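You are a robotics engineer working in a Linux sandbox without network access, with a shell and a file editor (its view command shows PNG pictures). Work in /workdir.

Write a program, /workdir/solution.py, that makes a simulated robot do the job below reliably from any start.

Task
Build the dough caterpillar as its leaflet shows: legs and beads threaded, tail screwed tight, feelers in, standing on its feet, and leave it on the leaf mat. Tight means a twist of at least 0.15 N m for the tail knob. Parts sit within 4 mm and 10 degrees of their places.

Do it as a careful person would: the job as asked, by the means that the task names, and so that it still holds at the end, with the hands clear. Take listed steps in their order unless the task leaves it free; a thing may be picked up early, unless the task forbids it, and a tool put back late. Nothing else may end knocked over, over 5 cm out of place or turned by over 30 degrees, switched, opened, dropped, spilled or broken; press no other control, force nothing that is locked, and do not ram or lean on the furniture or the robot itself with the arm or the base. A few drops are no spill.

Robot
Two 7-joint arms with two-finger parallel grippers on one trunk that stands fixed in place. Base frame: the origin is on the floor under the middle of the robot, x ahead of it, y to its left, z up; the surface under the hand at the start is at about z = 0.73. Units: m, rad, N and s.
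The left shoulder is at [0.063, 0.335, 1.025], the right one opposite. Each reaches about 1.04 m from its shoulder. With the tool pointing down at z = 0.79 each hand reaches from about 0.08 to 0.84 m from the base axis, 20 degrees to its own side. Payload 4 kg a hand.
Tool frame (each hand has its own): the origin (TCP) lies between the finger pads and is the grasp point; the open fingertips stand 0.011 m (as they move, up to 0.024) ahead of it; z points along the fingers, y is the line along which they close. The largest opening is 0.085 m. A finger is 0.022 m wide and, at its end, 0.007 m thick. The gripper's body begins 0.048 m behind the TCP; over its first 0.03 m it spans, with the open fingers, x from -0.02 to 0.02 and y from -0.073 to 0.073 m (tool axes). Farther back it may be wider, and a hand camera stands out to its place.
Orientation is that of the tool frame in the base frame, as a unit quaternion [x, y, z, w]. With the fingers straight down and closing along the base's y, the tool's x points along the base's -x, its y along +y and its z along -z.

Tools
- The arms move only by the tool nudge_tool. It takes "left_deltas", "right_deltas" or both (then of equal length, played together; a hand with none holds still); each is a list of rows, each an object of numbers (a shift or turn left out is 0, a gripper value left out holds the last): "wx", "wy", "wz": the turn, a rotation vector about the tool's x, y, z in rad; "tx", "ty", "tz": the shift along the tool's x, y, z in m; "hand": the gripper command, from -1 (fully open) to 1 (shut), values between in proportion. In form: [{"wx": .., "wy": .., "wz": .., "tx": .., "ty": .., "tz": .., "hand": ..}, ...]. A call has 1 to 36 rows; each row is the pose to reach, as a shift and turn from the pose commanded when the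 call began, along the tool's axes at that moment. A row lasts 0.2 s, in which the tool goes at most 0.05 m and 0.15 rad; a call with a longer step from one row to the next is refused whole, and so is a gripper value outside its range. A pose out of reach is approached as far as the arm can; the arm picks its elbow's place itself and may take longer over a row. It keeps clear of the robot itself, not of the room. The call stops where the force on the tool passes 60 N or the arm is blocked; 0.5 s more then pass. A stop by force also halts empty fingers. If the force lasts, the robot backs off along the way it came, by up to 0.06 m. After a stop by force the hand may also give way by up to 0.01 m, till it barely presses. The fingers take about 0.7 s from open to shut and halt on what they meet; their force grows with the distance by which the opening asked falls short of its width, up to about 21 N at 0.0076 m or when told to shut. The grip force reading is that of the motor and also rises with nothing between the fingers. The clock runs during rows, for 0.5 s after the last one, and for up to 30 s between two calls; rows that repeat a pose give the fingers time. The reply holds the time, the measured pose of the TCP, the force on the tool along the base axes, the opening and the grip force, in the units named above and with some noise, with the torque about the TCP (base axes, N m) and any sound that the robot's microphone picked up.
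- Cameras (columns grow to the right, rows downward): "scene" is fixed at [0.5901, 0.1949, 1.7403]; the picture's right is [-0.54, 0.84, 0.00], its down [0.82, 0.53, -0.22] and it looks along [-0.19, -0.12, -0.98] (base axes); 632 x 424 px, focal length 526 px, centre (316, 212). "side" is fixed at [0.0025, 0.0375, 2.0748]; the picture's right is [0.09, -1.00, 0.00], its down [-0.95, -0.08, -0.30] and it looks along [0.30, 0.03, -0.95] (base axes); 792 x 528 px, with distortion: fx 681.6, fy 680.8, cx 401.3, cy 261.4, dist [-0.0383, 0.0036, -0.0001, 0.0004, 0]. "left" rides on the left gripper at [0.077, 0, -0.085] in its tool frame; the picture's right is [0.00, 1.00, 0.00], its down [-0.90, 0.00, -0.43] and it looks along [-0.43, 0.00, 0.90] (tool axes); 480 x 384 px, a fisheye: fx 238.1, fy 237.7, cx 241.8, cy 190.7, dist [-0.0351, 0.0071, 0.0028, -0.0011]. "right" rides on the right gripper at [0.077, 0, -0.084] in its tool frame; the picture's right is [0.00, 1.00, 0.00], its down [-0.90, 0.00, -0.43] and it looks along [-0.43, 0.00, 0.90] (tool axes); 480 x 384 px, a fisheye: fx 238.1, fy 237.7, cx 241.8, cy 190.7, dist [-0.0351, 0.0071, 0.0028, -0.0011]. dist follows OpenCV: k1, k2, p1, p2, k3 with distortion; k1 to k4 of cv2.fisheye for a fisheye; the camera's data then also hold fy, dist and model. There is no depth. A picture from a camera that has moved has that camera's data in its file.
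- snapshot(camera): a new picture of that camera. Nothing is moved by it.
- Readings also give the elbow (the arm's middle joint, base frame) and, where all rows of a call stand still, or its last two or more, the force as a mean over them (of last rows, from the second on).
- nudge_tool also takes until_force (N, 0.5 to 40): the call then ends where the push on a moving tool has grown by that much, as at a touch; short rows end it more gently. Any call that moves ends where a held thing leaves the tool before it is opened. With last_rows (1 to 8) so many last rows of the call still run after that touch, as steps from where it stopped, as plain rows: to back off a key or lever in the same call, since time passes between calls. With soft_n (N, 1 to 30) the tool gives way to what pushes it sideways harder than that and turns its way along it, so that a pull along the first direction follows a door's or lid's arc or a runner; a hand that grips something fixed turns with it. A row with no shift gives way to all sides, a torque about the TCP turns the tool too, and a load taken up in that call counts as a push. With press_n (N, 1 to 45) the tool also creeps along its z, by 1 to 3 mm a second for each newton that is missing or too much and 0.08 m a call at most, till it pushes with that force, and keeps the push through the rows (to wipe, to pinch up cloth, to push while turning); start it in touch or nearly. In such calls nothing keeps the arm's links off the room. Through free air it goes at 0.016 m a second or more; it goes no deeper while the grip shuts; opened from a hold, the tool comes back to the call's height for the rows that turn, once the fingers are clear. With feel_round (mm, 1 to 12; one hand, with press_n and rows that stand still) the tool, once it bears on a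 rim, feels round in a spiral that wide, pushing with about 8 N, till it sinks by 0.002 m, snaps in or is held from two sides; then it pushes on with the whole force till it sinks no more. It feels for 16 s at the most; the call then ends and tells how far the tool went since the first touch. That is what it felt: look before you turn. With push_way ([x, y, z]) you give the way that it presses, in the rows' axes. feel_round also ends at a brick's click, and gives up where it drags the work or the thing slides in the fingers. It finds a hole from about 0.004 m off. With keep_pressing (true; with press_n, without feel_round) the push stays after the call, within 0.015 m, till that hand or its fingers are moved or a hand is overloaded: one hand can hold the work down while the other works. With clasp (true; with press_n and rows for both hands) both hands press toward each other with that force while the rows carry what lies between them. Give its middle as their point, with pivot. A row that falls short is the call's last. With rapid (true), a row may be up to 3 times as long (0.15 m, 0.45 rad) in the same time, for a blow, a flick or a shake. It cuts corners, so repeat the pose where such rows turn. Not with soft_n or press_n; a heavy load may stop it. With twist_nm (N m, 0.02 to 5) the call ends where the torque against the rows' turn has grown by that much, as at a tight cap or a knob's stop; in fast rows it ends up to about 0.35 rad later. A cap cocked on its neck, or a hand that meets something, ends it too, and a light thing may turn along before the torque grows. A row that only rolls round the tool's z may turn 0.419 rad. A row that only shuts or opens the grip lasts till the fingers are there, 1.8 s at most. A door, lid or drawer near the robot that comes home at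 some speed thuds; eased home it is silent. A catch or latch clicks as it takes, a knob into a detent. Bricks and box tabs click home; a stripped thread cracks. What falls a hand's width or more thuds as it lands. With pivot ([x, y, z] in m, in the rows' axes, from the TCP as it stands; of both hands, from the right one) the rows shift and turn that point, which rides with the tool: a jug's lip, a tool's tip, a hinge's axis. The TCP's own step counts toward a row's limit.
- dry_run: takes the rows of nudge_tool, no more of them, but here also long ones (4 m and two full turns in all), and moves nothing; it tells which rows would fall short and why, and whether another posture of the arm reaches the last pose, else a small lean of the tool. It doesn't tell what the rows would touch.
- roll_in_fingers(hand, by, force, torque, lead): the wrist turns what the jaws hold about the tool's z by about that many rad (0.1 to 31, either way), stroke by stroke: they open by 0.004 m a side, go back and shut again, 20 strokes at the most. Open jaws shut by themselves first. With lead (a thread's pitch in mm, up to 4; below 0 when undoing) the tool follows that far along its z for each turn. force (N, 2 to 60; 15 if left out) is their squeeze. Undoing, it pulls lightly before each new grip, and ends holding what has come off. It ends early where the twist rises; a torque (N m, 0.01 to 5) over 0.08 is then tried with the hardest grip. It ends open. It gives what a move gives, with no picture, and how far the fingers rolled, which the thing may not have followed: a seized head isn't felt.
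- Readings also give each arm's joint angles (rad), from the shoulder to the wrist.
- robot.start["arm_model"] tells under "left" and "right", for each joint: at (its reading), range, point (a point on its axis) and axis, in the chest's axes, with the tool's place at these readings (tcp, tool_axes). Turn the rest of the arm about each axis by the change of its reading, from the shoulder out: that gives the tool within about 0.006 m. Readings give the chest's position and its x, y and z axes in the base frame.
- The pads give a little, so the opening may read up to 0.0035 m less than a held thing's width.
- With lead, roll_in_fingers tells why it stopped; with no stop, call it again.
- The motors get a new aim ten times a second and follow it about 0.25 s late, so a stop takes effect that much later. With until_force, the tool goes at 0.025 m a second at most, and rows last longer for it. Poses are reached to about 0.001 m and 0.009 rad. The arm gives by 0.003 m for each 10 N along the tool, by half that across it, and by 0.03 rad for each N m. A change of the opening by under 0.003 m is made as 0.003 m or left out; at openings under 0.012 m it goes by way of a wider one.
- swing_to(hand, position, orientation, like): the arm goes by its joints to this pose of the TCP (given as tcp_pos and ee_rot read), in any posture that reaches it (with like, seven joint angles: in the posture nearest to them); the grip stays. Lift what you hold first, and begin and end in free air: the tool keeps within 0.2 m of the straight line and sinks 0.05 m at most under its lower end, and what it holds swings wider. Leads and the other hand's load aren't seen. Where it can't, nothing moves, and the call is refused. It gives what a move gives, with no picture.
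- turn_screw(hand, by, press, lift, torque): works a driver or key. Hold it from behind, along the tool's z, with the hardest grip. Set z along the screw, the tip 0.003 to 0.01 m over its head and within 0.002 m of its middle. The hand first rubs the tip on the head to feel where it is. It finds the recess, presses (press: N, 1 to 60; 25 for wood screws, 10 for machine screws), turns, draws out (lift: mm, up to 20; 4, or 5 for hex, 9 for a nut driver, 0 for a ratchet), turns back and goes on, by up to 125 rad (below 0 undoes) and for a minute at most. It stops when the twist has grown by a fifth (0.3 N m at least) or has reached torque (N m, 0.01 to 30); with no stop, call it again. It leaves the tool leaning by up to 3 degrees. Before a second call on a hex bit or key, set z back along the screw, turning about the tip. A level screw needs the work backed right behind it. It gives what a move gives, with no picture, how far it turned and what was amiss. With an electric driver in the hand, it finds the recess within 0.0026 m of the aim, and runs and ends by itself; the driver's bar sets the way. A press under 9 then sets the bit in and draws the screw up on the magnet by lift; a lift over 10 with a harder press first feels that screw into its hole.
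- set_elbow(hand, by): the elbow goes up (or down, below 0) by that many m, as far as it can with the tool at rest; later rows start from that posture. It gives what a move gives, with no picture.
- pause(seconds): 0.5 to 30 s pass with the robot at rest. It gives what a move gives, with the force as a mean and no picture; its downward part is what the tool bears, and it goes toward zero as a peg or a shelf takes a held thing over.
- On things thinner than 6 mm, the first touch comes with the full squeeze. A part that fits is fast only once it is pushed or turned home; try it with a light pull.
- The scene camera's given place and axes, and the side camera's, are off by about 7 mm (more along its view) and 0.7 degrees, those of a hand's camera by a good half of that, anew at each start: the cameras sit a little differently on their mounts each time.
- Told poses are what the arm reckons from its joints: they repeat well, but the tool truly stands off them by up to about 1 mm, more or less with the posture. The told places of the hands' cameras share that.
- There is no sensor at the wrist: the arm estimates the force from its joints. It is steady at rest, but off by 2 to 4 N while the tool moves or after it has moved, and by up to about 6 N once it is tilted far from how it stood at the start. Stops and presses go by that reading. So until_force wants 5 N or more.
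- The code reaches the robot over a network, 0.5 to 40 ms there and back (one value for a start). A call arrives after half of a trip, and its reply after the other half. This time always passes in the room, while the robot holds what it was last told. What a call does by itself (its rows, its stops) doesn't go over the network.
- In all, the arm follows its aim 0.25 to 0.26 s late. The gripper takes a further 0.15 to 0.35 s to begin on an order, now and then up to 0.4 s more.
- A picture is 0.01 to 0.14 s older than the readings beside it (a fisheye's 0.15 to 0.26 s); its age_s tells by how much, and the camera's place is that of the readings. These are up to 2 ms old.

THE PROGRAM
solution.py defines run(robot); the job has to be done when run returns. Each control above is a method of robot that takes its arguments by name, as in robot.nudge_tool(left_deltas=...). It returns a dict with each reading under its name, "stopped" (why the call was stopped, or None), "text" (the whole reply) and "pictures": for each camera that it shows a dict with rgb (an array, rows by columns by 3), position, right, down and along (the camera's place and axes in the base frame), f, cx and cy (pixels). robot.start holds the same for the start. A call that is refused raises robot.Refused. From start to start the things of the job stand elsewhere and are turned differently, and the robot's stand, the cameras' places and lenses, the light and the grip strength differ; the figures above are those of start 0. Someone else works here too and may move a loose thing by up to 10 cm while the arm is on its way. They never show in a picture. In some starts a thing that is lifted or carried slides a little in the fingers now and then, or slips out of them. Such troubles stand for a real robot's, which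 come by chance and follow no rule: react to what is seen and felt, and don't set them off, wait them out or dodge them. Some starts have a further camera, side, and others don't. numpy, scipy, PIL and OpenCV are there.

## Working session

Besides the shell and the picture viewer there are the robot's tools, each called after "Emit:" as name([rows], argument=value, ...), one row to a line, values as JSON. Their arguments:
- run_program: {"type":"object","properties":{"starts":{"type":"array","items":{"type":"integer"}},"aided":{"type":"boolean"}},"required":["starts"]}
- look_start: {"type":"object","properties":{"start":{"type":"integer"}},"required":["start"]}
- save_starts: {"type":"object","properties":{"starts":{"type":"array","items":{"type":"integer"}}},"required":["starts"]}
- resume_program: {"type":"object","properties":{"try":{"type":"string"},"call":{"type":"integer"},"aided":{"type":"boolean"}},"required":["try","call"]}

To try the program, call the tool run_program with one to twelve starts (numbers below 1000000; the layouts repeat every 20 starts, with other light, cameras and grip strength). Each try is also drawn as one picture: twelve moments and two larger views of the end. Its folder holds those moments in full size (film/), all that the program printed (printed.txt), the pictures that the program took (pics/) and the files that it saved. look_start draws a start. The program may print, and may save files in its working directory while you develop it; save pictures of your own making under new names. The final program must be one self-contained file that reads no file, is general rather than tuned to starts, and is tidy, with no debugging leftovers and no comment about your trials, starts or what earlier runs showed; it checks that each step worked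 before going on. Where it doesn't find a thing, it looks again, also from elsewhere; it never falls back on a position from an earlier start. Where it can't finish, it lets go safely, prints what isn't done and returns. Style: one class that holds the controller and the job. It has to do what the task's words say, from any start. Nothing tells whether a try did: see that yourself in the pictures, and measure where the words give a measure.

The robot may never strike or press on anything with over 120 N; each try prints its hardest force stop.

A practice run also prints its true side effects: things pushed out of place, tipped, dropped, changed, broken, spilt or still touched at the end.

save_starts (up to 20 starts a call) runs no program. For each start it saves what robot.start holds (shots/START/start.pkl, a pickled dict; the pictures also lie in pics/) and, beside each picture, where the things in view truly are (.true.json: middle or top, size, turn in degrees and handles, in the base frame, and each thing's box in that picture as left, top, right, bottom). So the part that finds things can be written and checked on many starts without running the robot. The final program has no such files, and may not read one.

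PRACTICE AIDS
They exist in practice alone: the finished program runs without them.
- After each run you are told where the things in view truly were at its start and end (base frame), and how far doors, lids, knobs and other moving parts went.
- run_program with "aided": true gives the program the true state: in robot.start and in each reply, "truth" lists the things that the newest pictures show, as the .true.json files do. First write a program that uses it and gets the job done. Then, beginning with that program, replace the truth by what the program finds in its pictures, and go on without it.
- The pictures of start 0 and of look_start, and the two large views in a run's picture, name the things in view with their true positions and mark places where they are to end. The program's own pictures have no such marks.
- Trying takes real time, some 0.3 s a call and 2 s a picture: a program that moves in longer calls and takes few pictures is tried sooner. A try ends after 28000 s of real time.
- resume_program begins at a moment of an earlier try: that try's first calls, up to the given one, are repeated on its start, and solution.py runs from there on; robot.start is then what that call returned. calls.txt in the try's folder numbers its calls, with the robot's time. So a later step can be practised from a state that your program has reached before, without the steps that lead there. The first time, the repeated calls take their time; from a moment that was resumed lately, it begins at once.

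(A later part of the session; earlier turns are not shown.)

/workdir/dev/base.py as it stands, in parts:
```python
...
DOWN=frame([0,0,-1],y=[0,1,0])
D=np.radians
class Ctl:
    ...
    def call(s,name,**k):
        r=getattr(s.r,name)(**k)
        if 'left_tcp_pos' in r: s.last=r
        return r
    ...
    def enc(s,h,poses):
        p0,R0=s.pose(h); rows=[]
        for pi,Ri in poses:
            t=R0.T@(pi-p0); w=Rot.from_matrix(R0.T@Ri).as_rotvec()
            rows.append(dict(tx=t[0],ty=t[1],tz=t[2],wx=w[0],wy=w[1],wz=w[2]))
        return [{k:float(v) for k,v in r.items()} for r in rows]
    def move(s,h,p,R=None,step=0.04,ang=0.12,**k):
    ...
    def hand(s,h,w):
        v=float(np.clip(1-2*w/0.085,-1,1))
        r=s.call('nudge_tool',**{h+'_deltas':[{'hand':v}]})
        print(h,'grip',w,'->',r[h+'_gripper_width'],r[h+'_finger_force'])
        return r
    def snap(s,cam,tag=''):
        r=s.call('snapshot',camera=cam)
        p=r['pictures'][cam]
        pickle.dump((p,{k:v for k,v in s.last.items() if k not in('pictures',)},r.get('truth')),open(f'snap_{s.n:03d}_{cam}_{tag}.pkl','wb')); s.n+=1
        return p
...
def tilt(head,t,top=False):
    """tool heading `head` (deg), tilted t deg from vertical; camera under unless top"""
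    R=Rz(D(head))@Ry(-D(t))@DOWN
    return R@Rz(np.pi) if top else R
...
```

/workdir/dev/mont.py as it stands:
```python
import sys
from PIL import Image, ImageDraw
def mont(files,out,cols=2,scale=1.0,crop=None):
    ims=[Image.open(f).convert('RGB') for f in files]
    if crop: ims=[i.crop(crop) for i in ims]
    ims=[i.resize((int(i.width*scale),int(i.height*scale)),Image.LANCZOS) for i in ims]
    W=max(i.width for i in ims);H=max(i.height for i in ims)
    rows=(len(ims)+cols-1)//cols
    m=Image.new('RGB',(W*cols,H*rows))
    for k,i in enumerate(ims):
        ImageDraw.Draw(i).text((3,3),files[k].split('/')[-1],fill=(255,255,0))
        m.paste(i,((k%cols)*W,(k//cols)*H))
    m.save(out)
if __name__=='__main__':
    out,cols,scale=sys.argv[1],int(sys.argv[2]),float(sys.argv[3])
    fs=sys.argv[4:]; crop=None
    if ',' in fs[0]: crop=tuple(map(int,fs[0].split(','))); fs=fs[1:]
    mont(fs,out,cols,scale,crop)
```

View /workdir/v/a.png

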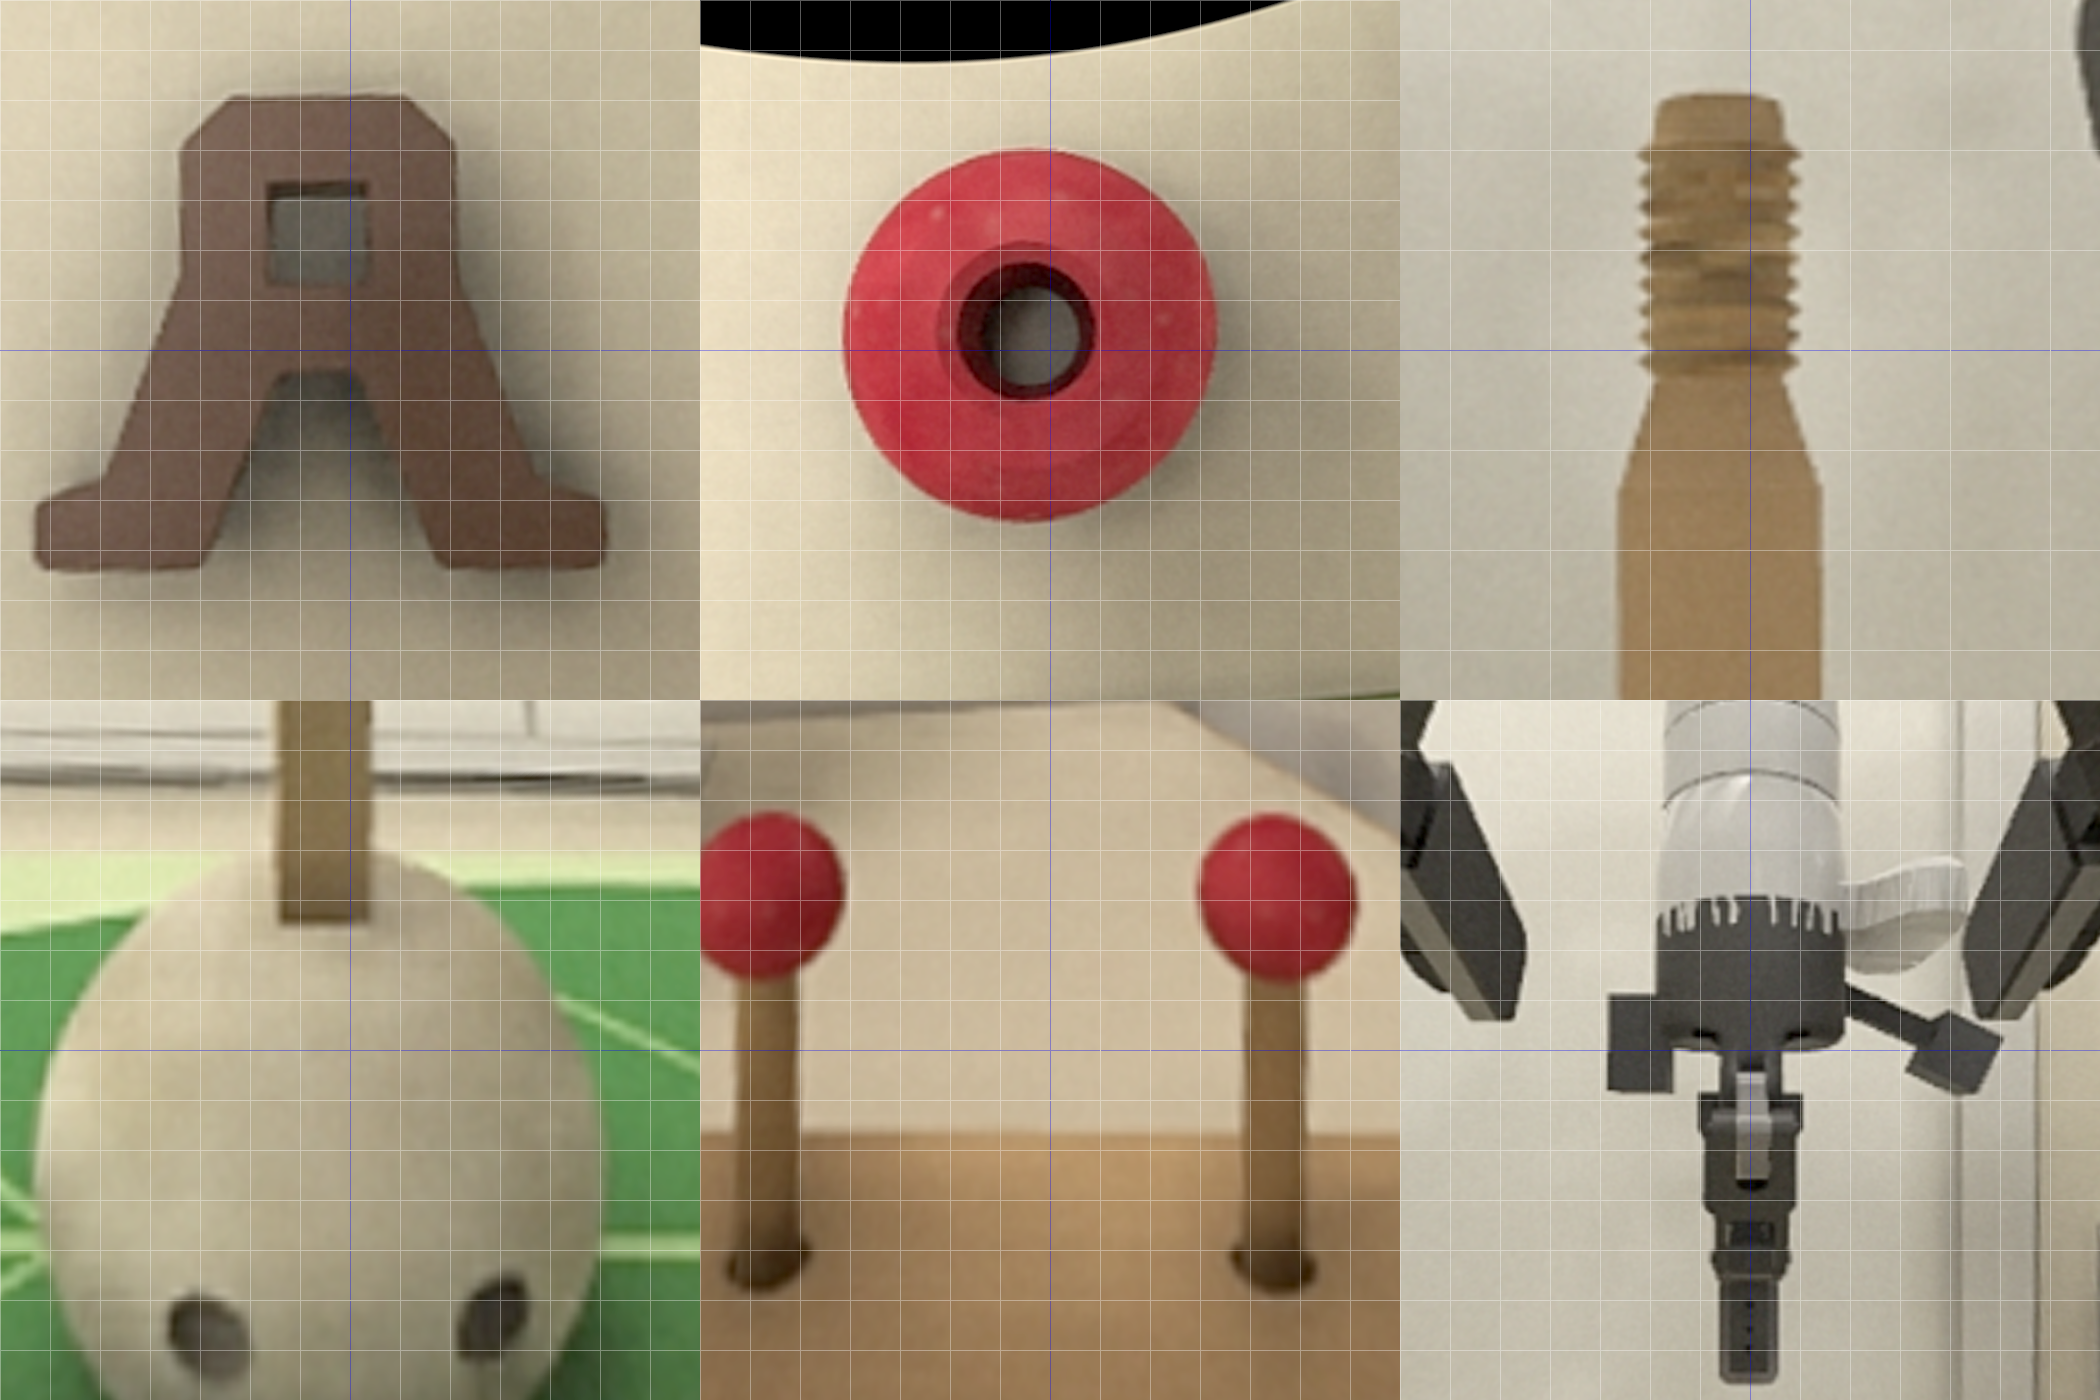

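```bash
cd /workdir; python3 dev/mont.py v/a.png 4 0.8 $(for s in 0 1 2 3 4 5 6 7 8 9; do echo shots/$s/pics/000_right.png shots/$s/pics/000_left.png; done); for s in 0 1 2 3; do cat shots/$s/pics/000_right.json; echo; done
```

```text
{"position": [0.2989, -0.0039, 1.0985], "right": [-0.0014, 1.0, -0.0018], "down": [0.9018, 0.002, 0.4322], "along": [0.4322, -0.0009, -0.9018], "f": 238.1, "cx": 241.8, "cy": 190.7, "fy": 237.7, "dist": [-0.0351, 0.0071, 0.0028, -0.0011], "model": "fisheye", "age_s": 0.244}
{"position": [0.2987, -0.0168, 1.13], "right": [-0.0014, 1.0, -0.0004], "down": [0.9022, 0.0014, 0.4312], "along": [0.4312, 0.0003, -0.9022], "f": 238.1, "cx": 241.8, "cy": 190.7, "fy": 237.7, "dist": [-0.0351, 0.0071, 0.0028, -0.0011], "model": "fisheye", "age_s": 0.22}
{"position": [0.2992, 0.0142, 1.1404], "right": [0.0002, 1.0, 0.0018], "down": [0.9026, -0.001, 0.4305], "along": [0.4305, 0.0015, -0.9026], "f": 238.1, "cx": 241.8, "cy": 190.7, "fy": 237.7, "dist": [-0.0351, 0.0071, 0.0028, -0.0011], "model": "fisheye", "age_s": 0.221}
{"position": [0.2995, -0.0055, 1.0831], "right": [-0.0006, 1.0, -0.001], "down": [0.9029, 0.0009, 0.4299], "along": [0.4299, -0.0007, -0.9029], "f": 238.1, "cx": 241.8, "cy": 190.7, "fy": 237.7, "dist": [-0.0351, 0.0071, 0.0028, -0.0011], "model": "fisheye", "age_s": 0.24}
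```

View /workdir/v/a.png

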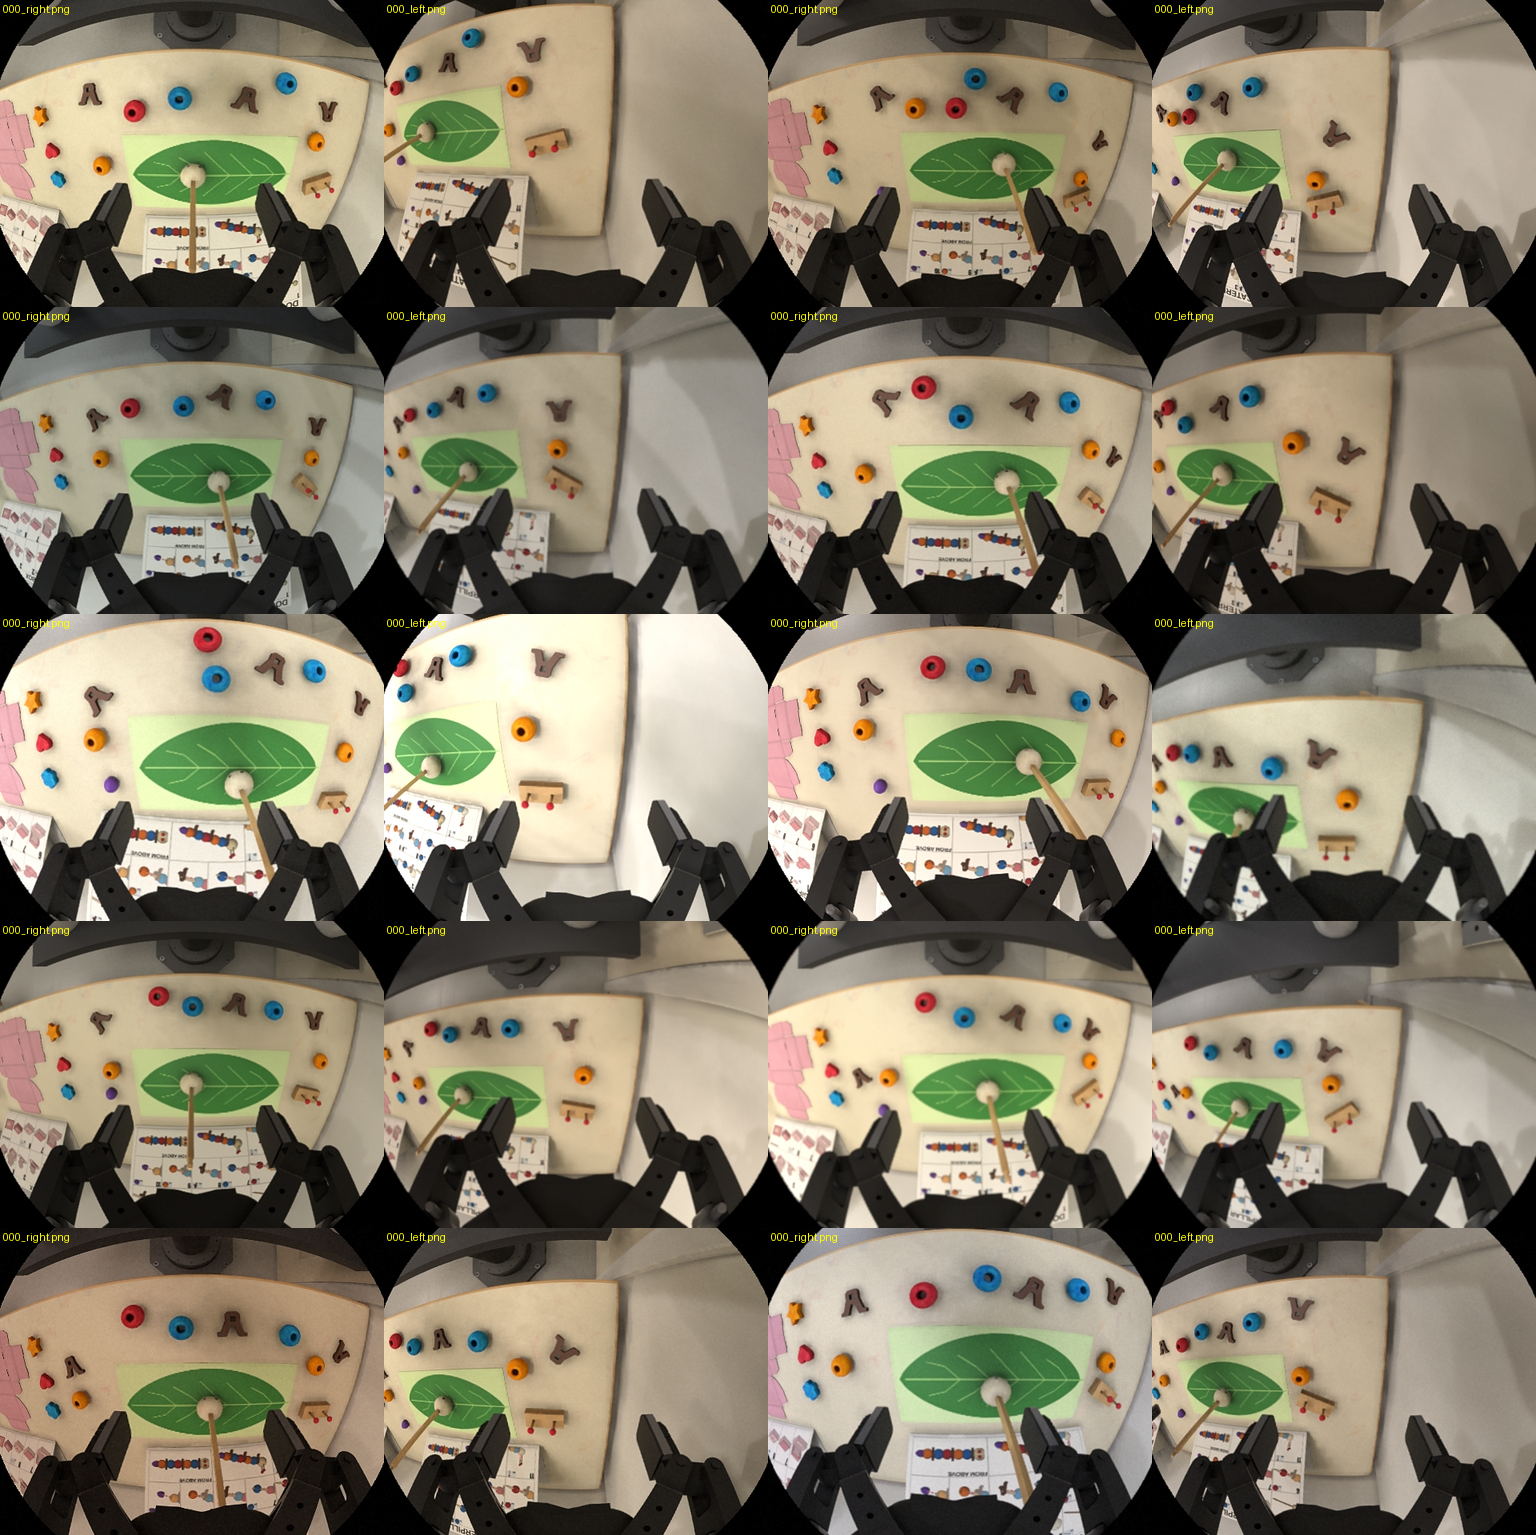

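```bash
cd /workdir; cat >> dev/base.py <<'E'
def things(r,name): return [t for t in r.get('truth',[]) if t['name']==name]
def extra(r):
    return [l for l in r['text'].split('\n') if not l.startswith(('left_','right_','chest','t:')) and 'joints allow' not in l]
E
cat > dev/ex3.py <<'E'
def run(robot):
    c=Ctl(robot)
    print(type(robot.start['truth']), str(robot.start['truth'])[:300])
    hd=np.array([0.524,-0.005]); hy=-6
    def park(h): c.move(h,[0.36,0.33 if h=='left' else -0.3,1.08],DOWN)
    def show():
        r=robot.snapshot(camera='scene'); T=r['truth']; T=T['things'] if isinstance(T,dict) else T
        print([(t['name'][:5],t['centre'],t['yaw'],t['tilt']) for t in T if 'centre' in t and np.hypot(*(np.array(t['centre'][:2])-hd))<0.08])
    def thread(h,xy,yaw,z,w,yaw2,zend):
        c.move(h,[*xy,1.0],tilt(yaw,0)); c.move(h,[*xy,0.80]); c.hand(h,w+0.025); c.move(h,[*xy,z],tilt(yaw,0),step=0.015); c.hand(h,0)
        c.move(h,[*xy,1.05],tilt(yaw,0)); c.move(h,[*hd,1.05],tilt(yaw2,0)); c.move(h,[*hd,1.033],tilt(yaw2,0),step=0.01)
        c.call('pause',seconds=0.5); c.snap(h,'over')
        r=c.move(h,[*hd,zend],tilt(yaw2,0),step=0.005,until_force=6); c.snap(h,'on')
        r=c.hand(h,w+0.02); print(extra(r)); r=c.call('pause',seconds=1); print(extra(r))
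        c.move(h,[*hd,1.06],tilt(yaw2,0),step=0.02); park(h); show()
    def leg(h,xy,yaw,zend):
        a=D(yaw); xy=np.array(xy)-0.01*np.array([np.cos(a),np.sin(a)])
        flip=180 if abs(yaw)>90 else 0
        if not flip: thread(h,xy,yaw,0.7545,0.028,hy,zend)
        else: thread(h,xy,yaw+270-90,0.7545,0.028,hy+179,zend)
    park('left')
    leg('right',[0.357,0.102],-11,0.957)
    thread('right',[0.356,-0.029],0,0.757,0.044,0,0.957)
    thread('right',[0.504,-0.218],0,0.757,0.044,0,0.957)
    leg('right',[0.337,-0.226],-5,0.957)
    thread('right',[0.379,-0.119],0,0.757,0.044,0,0.957)
    thread('left',[0.315,0.179],0,0.757,0.044,0,0.957)
    leg('left',[0.366,0.314],-172,0.967)
    thread('left',[0.44,0.284],0,0.757,0.044,0,0.977)
    c.move('right',[0.42,-0.1,1.0],tilt(45,40)); c.call('pause',seconds=0.5); c.snap('right')
    c.move('right',[0.44,-0.09,0.9],tilt(45,60)); c.call('pause',seconds=0.5); c.snap('right')
    park('right')
E
cat dev/base.py dev/ex3.py > solution.py
```

```text
(no output)
```

Emit:
run_program(starts=[0], aided=true)

```text
start 0: the program crashed; ended at 148 s after 111 calls; force stops 1, the hardest at 60 N; side effects: grub orange2 on the floor; grub blue1 broken; grub red1 broken; grub blue2 broken; grub orange2 broken; grub legs3 is still touched; picture: runs/004_start0/film.png
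truly, at the start (base frame, m): leaf mat top [0.535, 0.04, 0.732], turned -90.0 degrees; caterpillar head middle [0.524, -0.005, 0.864], turned -6.0 degrees; leg piece middle [0.357, 0.102, 0.735], turned -11.0 degrees; dough bead middle [0.356, -0.029, 0.748], turned 95.0 degrees; dough bead middle [0.44, 0.284, 0.748], turned 97.0 degrees; leg piece middle [0.337, -0.226, 0.735], turned -5.0 degrees; dough bead middle [0.379, -0.119, 0.748], turned 86.0 degrees; dough bead middle [0.315, 0.179, 0.748], turned 64.0 degrees; leg piece middle [0.366, 0.314, 0.735], turned -172.0 degrees; dough bead middle [0.504, -0.218, 0.748], turned 91.0 degrees; feeler middle [0.559, 0.361, 0.765], turned 104.0 degrees; feeler middle [0.571, 0.314, 0.765], turned 104.0 degrees; tail knob middle [0.619, -0.203, 0.747], turned -69.0 degrees; feeler block middle [0.565, 0.338, 0.741], turned -76.0 degrees; door lever middle [0.088, 0.522, 1.021], turned to -0.0 degrees (shut 0.0, open 40.0); dough caterpillar leaflet middle [0.756, 0.077, 0.863], turned -89.0 degrees
truly, at the end (base frame, m): leaf mat top [0.535, 0.04, 0.732], turned -90.0 degrees; caterpillar head middle [0.464, -0.158, 0.747], turned -24.0 degrees; leg piece middle [0.579, 0.057, 0.737], turned 85.0 degrees; dough bead middle [0.365, -0.648, 0.746], turned 112.0 degrees; dough bead middle [0.44, 0.284, 0.748], turned 97.0 degrees; leg piece middle [0.336, -0.251, 0.735], turned -47.0 degrees; dough bead middle [0.319, -0.766, 0.746], turned -180.0 degrees; dough bead middle [0.524, -0.005, 0.75], turned 86.0 degrees; leg piece middle [0.403, 0.22, 1.03], turned -129.0 degrees; feeler middle [0.559, 0.361, 0.765], turned 104.0 degrees; feeler middle [0.571, 0.314, 0.765], turned 104.0 degrees; tail knob middle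 [0.619, -0.203, 0.747], turned -69.0 degrees; dough star middle [0.373, -0.395, 0.739], turned -105.0 degrees; feeler block middle [0.565, 0.338, 0.741], turned -76.0 degrees; heart middle [0.467, -0.383, 0.739], turned -80.0 degrees; gift box left inner wall middle [0.41, -0.493, 0.732], turned to 0.1 degrees (shut 90.0, open 0.0)
truly, parts that move: door lever turns from 0 (shut) to 40 (open) degrees: -0 at the start, -0 to -0 on the way, -0 at the end; gift box left inner wall turns from 90 (shut) to 0 (open) degrees: 0 at the start, 0 to 0.1 on the way, 0.1 at the end
] J [1.154, 1.087, 1.876, 1.072, -1.255, 2.04, -3.065] F [-0.5, 0.1, -0.3]
left to [ 0.524 -0.005  0.957] err [ 0.   0.5 -0.3] [ 0.23 -0.11  0.  ] J [1.175, 1.19, 1.765, 1.173, -1.278, 1.883, -3.06] F [-0.4, -0.8, 0.3]
left grip 0.064 -> 0.0641 0.0
['heard: thud', 'stops so far: 1, the hardest at 60 N']
['stops so far: 1, the hardest at 60 N']
left to [ 0.524 -0.005  1.06 ] err [ -1.1   2.6 -60.4] [-0.23 -0.23 -0.34] J [1.131, 1.206, 1.941, 1.094, -1.391, 2.049, -3.061] F [0.3, -0.7, -0.1]
left to [0.36 0.33 1.08] err [-0.4  0.1  0.6] [-0.11  0.    0.  ] J [1.227, 0.66, 2.103, 1.798, -0.562, 1.698, -2.236] F [1.4, -0.7, -0.9]
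[('dough', [0.524, -0.005, 0.75], 86.0, 0)]
left to [0.3759 0.3154 1.    ] err [ 0.6  1.  -0.4] [0.09 0.35 0.15] J [1.145, 0.801, 1.979, 1.96, -0.714, 1.571, -2.302] F [0.6, -0.8, -0.4]
left to [0.3759 0.3154 0.8   ] err [0.7 0.1 0.1] [ 0.24 -0.21 -0.01] J [0.946, 1.056, 1.524, 2.288, -1.19, 1.204, -2.025] F [1.2, -1.3, 1.3]
left grip 0.053000000000000005 -> 0.0529 0.1
left to [0.3759 0.3154 0.7545] err [-0.3 -0.5 -0.3] [-0.11 -0.01  0.02] J [0.894, 1.152, 1.41, 2.321, -1.356, 1.178, -1.932] F [-0.5, 0.3, 0.7]
left grip 0 -> 0.0281 21.0
left to [0.3759 0.3154 1.05  ] err [-0.5  0.9 -0.7] [-0.11 -0.01  0.14] J [1.187, 0.731, 2.042, 1.845, -0.642, 1.662, -2.367] F [-0.3, 0.8, -1.7]
Traceback (most recent call last):
  File "solution.py", line 102, in run
    leg('left',[0.366,0.314],-172,0.967)
    ~~~^^^^^^^^^^^^^^^^^^^^^^^^^^^^^^^^^
  File "solution.py", line 94, in leg
    else: thread(h,xy,yaw+270-90,0.7545,0.028,hy+179,zend)
          ~~~~~~^^^^^^^^^^^^^^^^^^^^^^^^^^^^^^^^^^^^^^^^^^
  File "solution.py", line 85, in thread
    c.move(h,[*xy,1.05],tilt(yaw,0)); c.move(h,[*hd,1.05],tilt(yaw2,0)); c.move(h,[*hd,1.033],tilt(yaw2,0),step=0.01)
                                      ~~~~~~^^^^^^^^^^^^^^^^^^^^^^^^^^^
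  File "solution.py", line 49, in move
    r=s.call('nudge_tool',**{h+'_deltas':s.enc(h,c)},**k)
  File "solution.py", line 24, in call
    r=getattr(s.r,name)(**k)
Refused: row 1 steps farther than a row can; nothing moved
```

```bash
cd /workdir; cut -c1-210 runs/004_start0/printed.txt | sed 's/ J .* F/ F/' | head -80
```

```text
<class 'list'> [{'name': 'leaf mat', 'top': [0.535, 0.04, 0.732], 'size': [0.4, 0.2], 'yaw': -90.0}, {'name': 'caterpillar head', 'centre': [0.524, -0.005, 0.864], 'size': [0.054, 0.054, 0.265], 'yaw': -6.0, 't
left to [0.36 0.33 1.08] err [-0.1 -0.4 -0.2] [ 0.11 -0.46  0.11] F [0.8, 1.0, -0.4]
right to [0.3472 0.1039 1.    ] err [ 0.4 -0.1  0.2] [-0.46  0.04 -0.14] F [1.4, 0.4, -1.4]
right to [0.3472 0.1039 0.8   ] err [ 0.2  1.4 -0.6] [ 0.11 -0.01  0.11] F [0.2, 1.5, -0.6]
right grip 0.053000000000000005 -> 0.0533 0.0
right to [0.3472 0.1039 0.7545] err [-0.9  0.1 -0.6] [ 0.24  0.09 -0.02] F [-0.2, 1.0, 0.3]
right grip 0 -> 0.0281 20.8
right to [0.3472 0.1039 1.05  ] err [-1.1 -0.1  0.3] [-0.11  0.01 -0.14] F [-1.0, 0.4, -1.0]
right to [ 0.524 -0.005  1.05 ] err [0.4 1.  0. ] [-0.23 -0.1  -0.19] F [-0.4, 1.8, -1.1]
right to [ 0.524 -0.005  1.033] err [ 0.1 -0.2  0.1] [ 0.11 -0.01  0.16] F [0.5, -0.2, -0.3]
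stopped stopped in row 5 (right hand): the force on the tool changed by as much as was asked; the commanded pose now lies on the row's line, as far along as the tool got
right to [ 0.524 -0.005  0.957] err [ 0.5  0.3 63.1] [ 0.22 -0.24  0.27] F [0.3, 1.2, 0.5]
right grip 0.048 -> 0.0479 0.0
['heard: thud']
[]
right to [ 0.524 -0.005  1.06 ] err [ 0.5  0.  -0.1] [ 0.13  0.22 -0.31] F [-0.2, 0.2, -0.6]
right to [ 0.36 -0.3   1.08] err [ 0.5 -0.2  0.8] [-0.11 -0.23  0.23] F [1.0, 0.7, -0.4]
[('cater', [0.524, -0.005, 0.864], -6.0, 0)]
right to [ 0.356 -0.029  1.   ] err [ 0.5 -1.3  0.8] [0.   0.11 0.11] F [0.8, 0.2, 0.1]
right to [ 0.356 -0.029  0.8  ] err [-0.2  0.6 -0.5] [ 0.   -0.    0.11] F [-0.3, 1.1, -0.9]
right grip 0.069 -> 0.0691 0.0
right to [ 0.356 -0.029  0.757] err [-0.2  0.5  0.2] [ 0.    0.11 -0.34] F [-0.4, 0.6, -1.2]
right grip 0 -> 0.0277 17.8
right to [ 0.356 -0.029  1.05 ] err [-0.4 -0.5 -2. ] [0.11 0.11 0.23] F [0.4, 0.9, -0.3]
right to [ 0.524 -0.005  1.05 ] err [-0.1 -0.4  0.1] [-0.11 -0.34 -0.34] F [-0.4, 0.6, -1.6]
right to [ 0.524 -0.005  1.033] err [-0.4  0.5  0.4] [0.11 0.23 0.11] F [-0.2, 1.5, 0.0]
stopped stopped in row 4 (right hand): the force on the tool changed by as much as was asked; the commanded pose now lies on the row's line, as far along as the tool got
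right to [ 0.524 -0.005  0.957] err [ 0.5  0.1 66.9] [0.11 0.23 0.11] F [0.3, 0.5, 0.9]
right grip 0.064 -> 0.0648 0.2
[]
[]
right to [ 0.524 -0.005  1.06 ] err [-0.6  0.3  0. ] [-0.23 -0.23  0.11] F [0.7, 0.1, -0.5]
right to [ 0.36 -0.3   1.08] err [-0.7 -0.6 -0.4] [-0.11 -0.23  0.  ] F [2.0, 1.9, -0.5]
[('cater', [0.524, -0.005, 0.864], -6.0, 0), ('dough', [0.525, -0.005, 0.998], 92.0, 3)]
right to [ 0.504 -0.218  1.   ] err [ 0.3  1.2 -0.5] [0.   0.34 0.  ] F [0.3, 0.4, -0.4]
right to [ 0.504 -0.218  0.8  ] err [0.6 0.2 0.9] [ 0.11 -0.23 -0.  ] F [0.9, 1.2, -1.9]
right grip 0.069 -> 0.0695 0.1
right to [ 0.504 -0.218  0.757] err [-0.6 -0.7 -0.4] [0.11 0.11 0.11] F [-0.4, 0.6, 0.6]
right grip 0 -> 0.0263 18.8
right to [ 0.504 -0.218  1.05 ] err [ 0.1  1.7 -0.1] [-0.11  0.11 -0.11] F [0.3, 0.3, -0.2]
right to [ 0.524 -0.005  1.05 ] err [ 0.4  0.5 -1.5] [-0.11  0.11  0.  ] F [0.8, 0.2, -1.6]
right to [ 0.524 -0.005  1.033] err [ 0.1  0.1 10.4] [ 0.46 -0.57  0.  ] F [0.5, 1.1, 13.8]
stopped stopped in row 3 (right hand): the force on the tool changed by as much as was asked; the commanded pose now lies on the row's line, as far along as the tool got
right to [ 0.524 -0.005  0.957] err [-0.4 -0.9 82.7] [ 0.34 -0.46 -0.11] F [1.9, 0.9, -1.0]
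right grip 0.064 -> 0.0644 0.1
[]
[]
right to [ 0.524 -0.005  1.06 ] err [0.4 0.5 0.3] [ 0.    0.11 -0.11] F [0.2, 1.2, -0.7]
right to [ 0.36 -0.3   1.08] err [ 0.1 -1.6 -0.6] [ 0.34 -0.23 -0.11] F [1.0, 0.0, 0.2]
[('cater', [0.524, -0.005, 0.864], -6.0, 0), ('dough', [0.525, -0.005, 0.998], 92.0, 3)]
right to [ 0.327  -0.2251  1.    ] err [-0.1 -0.5 -0.5] [-0.47 -0.32  0.41] F [1.4, 0.2, -0.8]
right to [ 0.327  -0.2251  0.8   ] err [-1.5  0.4 -0.5] [ 0.13  0.34 -0.12] F [0.1, 0.5, -0.1]
right grip 0.053000000000000005 -> 0.0533 0.1
right to [ 0.327  -0.2251  0.7545] err [-0.4 -1.4  4.3] [-0.81 -0.08  0.3 ] F [0.7, -2.7, 12.9]
right grip 0 -> 0.018 0.0
right to [ 0.327  -0.2251  1.05  ] err [ 0.5 -1.2 -0.6] [-0.11  0.   -0.04] F [0.2, 1.2, -1.5]
right to [ 0.524 -0.005  1.05 ] err [ 0.9  0.3 -0.1] [-0.11  0.01  0.04] F [0.0, 0.4, 0.0]
right to [ 0.524 -0.005  1.033] err [-0.5  0.3  1.2] [0.46 0.09 0.04] F [1.6, 0.7, 0.7]
stopped stopped in row 3 (right hand): the force on the tool changed by as much as was asked; the commanded pose now lies on the row's line, as far along as the tool got
right to [ 0.524 -0.005  0.957] err [-0.2  0.5 73.5] [0.47 0.2  0.04] F [1.4, 1.1, -1.8]
right grip 0.048 -> 0.0475 0.1
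['stops so far: 1, the hardest at 60 N']
['stops so far: 1, the hardest at 60 N']
right to [ 0.524 -0.005  1.06 ] err [-0.7 -0.4  0.4] [ 0.1  -0.23  0.04] F [0.3, 0.8, -2.2]
right to [ 0.36 -0.3   1.08] err [-1.1  0.9  1.5] [-0.34  0.11 -0.34] F [0.5, 1.8, -0.6]
[('cater', [0.524, -0.005, 0.864], -6.0, 0), ('dough', [0.525, -0.005, 0.998], 92.0, 4)]
right to [ 0.379 -0.119  1.   ] err [ 0.2 -0.2  0.3] [0.   0.23 0.23] F [1.1, -0.4, -0.8]
right to [ 0.379 -0.119  0.8  ] err [0.2 0.3 0.3] [ 0.   -0.    0.11] F [0.4, -0.2, 0.6]
right grip 0.069 -> 0.0695 0.0
right to [ 0.379 -0.119  0.757] err [ 0.3  0.1 -1. ] [ 0.23 -0.11 -0.23] F [0.2, 1.5, 0.2]
right grip 0 -> 0.0284 12.6
right to [ 0.379 -0.119  1.05 ] err [-0.4  0.3 -0.5] [-0.34  0.   -0.11] F [0.4, 0.3, -1.8]
right to [ 0.524 -0.005  1.05 ] err [ 0.2  1.5 -0.3] [0.23 0.   0.34] F [1.1, 0.9, -0.8]
right to [ 0.524 -0.005  1.033] err [-0.1  0.1  9.7] [ 0.57 -0.46 -0.23] F [0.5, 0.9, 12.4]
stopped stopped in row 3 (right hand): the force on the tool changed by as much as was asked; the commanded pose now lies on the row's line, as far along as the tool got
right to [ 0.524 -0.005  0.957] err [-0.7 -0.3 80.6] [ 0.23 -0.23 -0.11] F [0.5, -0.1, -1.6]
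right grip 0.064 -> 0.0641 0.0
['stops so far: 1, the hardest at 60 N']
['stops so far: 1, the hardest at 60 N']
right to [ 0.524 -0.005  1.06 ] err [ 0.7  0.1 -0.2] [-0.34 -0.11 -0.23] F [1.7, -0.7, -1.5]
```

View /workdir/runs/004_start0/film.png

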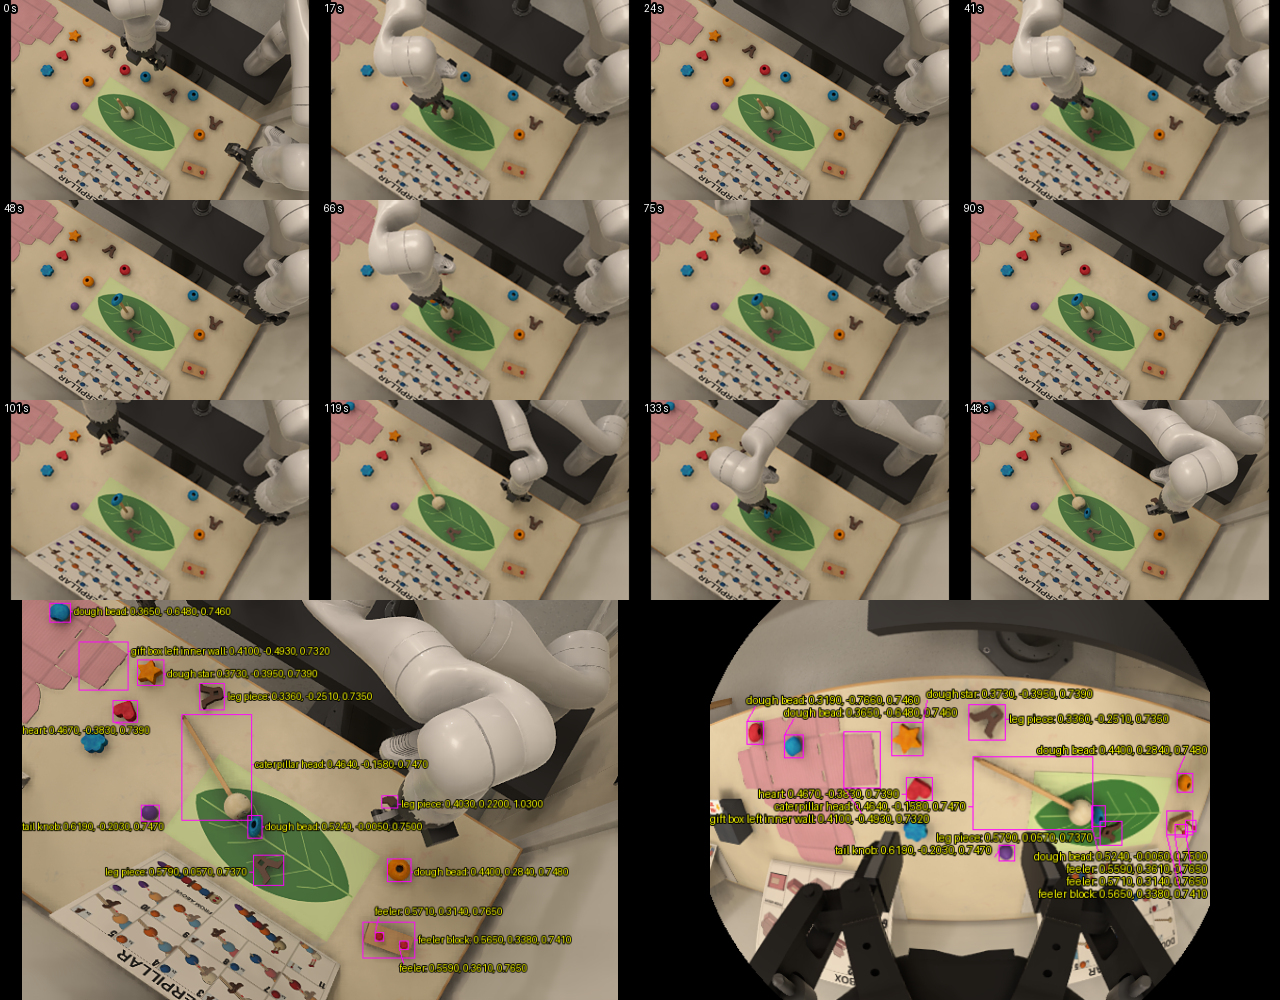

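```bash
cd /workdir; P=runs/004_start0/pics; F=$(ls $P/*_right.png | grep -v 000_ | head -4); echo $F; python3 dev/mont.py v/a.png 4 2.2 130,130,350,340 $F
```

```text
runs/004_start0/pics/013_right.png runs/004_start0/pics/016_right.png runs/004_start0/pics/034_right.png runs/004_start0/pics/037_right.png
```

View /workdir/v/a.png

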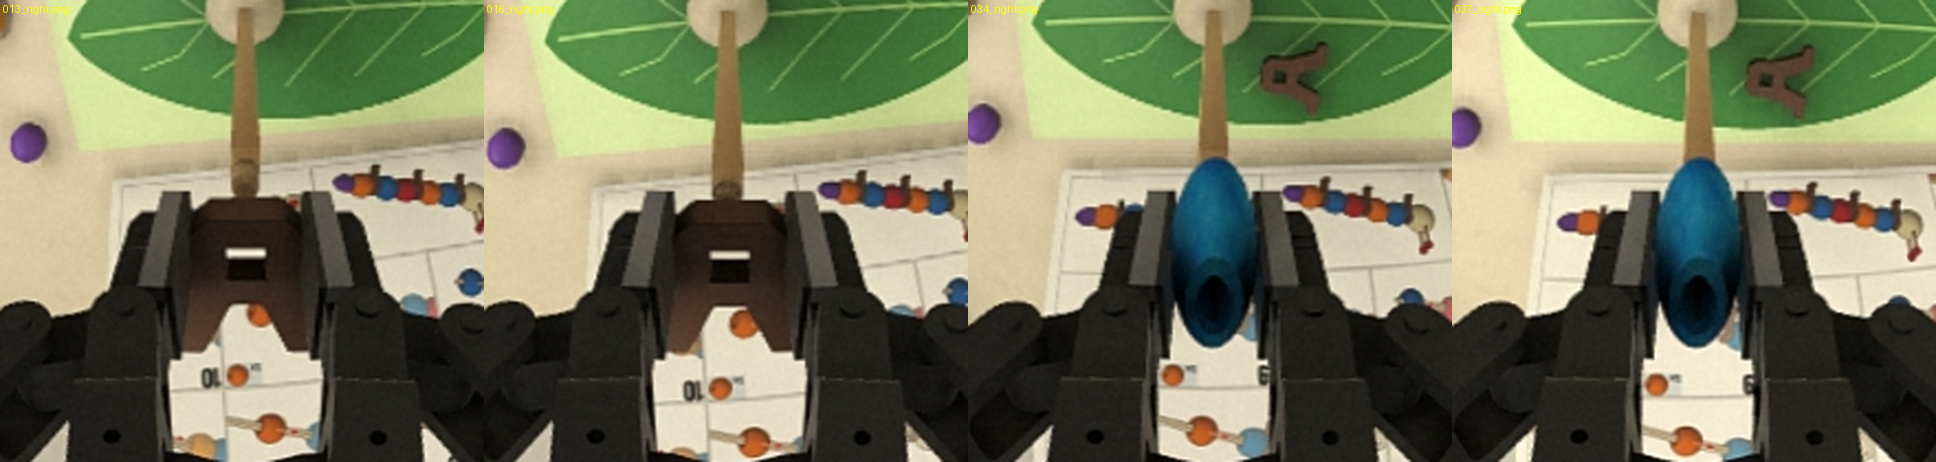

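```bash
cd /workdir; python3 - <<'E'
s=open('dev/base.py').read()
s=s.replace("v=float(np.clip(1-2*w/0.085,-1,1))","v=float(np.clip(1-2*w/0.085,-1,1))")
s=s.replace("r=s.call('nudge_tool',**{h+'_deltas':s.enc(h,c)},**k)","r=s.call('nudge_tool',**{h+'_deltas':s.enc(h,c)},**k)")
open('dev/base.py','w').write(s)
E
cat > dev/ex4.py <<'E'
def run(robot):
    c=Ctl(robot)
    def park(h): c.move(h,[0.36,0.33 if h=='left' else -0.3,1.08],DOWN)
    def sq(h,xy,z,w0,w,yaw=0):
        c.move(h,[*xy,0.86],tilt(yaw,0)); c.hand(h,w0); c.move(h,[*xy,z],step=0.02)
        for x in w: c.hand(h,x)
        r=c.call('pause',seconds=1); print('  after pause',r[h+'_gripper_width'],r[h+'_finger_force'],r[h+'_contact_force'])
        c.move(h,[*xy,z+0.03],step=0.01); r=c.call('pause',seconds=3); print('  lifted',r[h+'_gripper_width'],r[h+'_finger_force'],r[h+'_contact_force'],extra(r))
        r=robot.snapshot(camera=h); print('  ',[(t['name'],t['centre'],t['tilt']) for t in r['truth'] if 'tilt' in t and np.hypot(*(np.array(t['centre'][:2])-xy))<0.02])
        c.move(h,[*xy,z+0.0005],step=0.01); c.hand(h,w0); c.move(h,[*xy,0.86]); r=c.call('pause',seconds=0.5); c.snap(h)
    park('left')
    c.move('right',[0.356,-0.029,0.9])
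    for w in (0.06,0.044,0.04,0.036,0.03,0.02,0.01,0.005,0): c.hand('right',w)
    sq('right',[0.356,-0.029],0.757,0.065,[0.042])
    sq('right',[0.379,-0.119],0.757,0.065,[0.0405])
    sq('right',[0.504,-0.218],0.757,0.065,[0.039])
    sq('right',[0.619,-0.203],0.757,0.055,[0.034,0.031,0.028,0.025,0])
    park('right')
    sq('left',[0.315,0.179],0.757,0.065,[0.037])
    sq('left',[0.44,0.284],0.757,0.065,[0.035])
    sq('left',[0.559,0.361],0.80,0.03,[0.017,0.014,0.011,0],yaw=14)
    park('left')
    c.hand('right',0.085)
    c.move('right',[0.43,-0.005,0.9],tilt(0,35)); c.move('right',[0.45,-0.005,0.80],tilt(0,35));c.move('right',[0.519,-0.005,0.765],tilt(0,35),step=0.015)
    for w in (0.056,0.053,0.05,0.047,0.044,0): c.hand('right',w)
    c.call('pause',seconds=0.5); c.snap('right')
    c.move('right',[0.519,-0.005,0.785],tilt(0,35),step=0.005); r=c.call('pause',seconds=3); print(r['right_contact_force'])
    c.move('right',[0.519,-0.005,0.765],tilt(0,35),step=0.005)
    c.hand('right',0.085); c.move('right',[0.45,-0.005,0.80],tilt(0,35),step=0.015); c.move('right',[0.43,-0.005,0.9],tilt(0,35))
E
cat dev/base.py dev/ex4.py > solution.py
```

```text
(no output)
```

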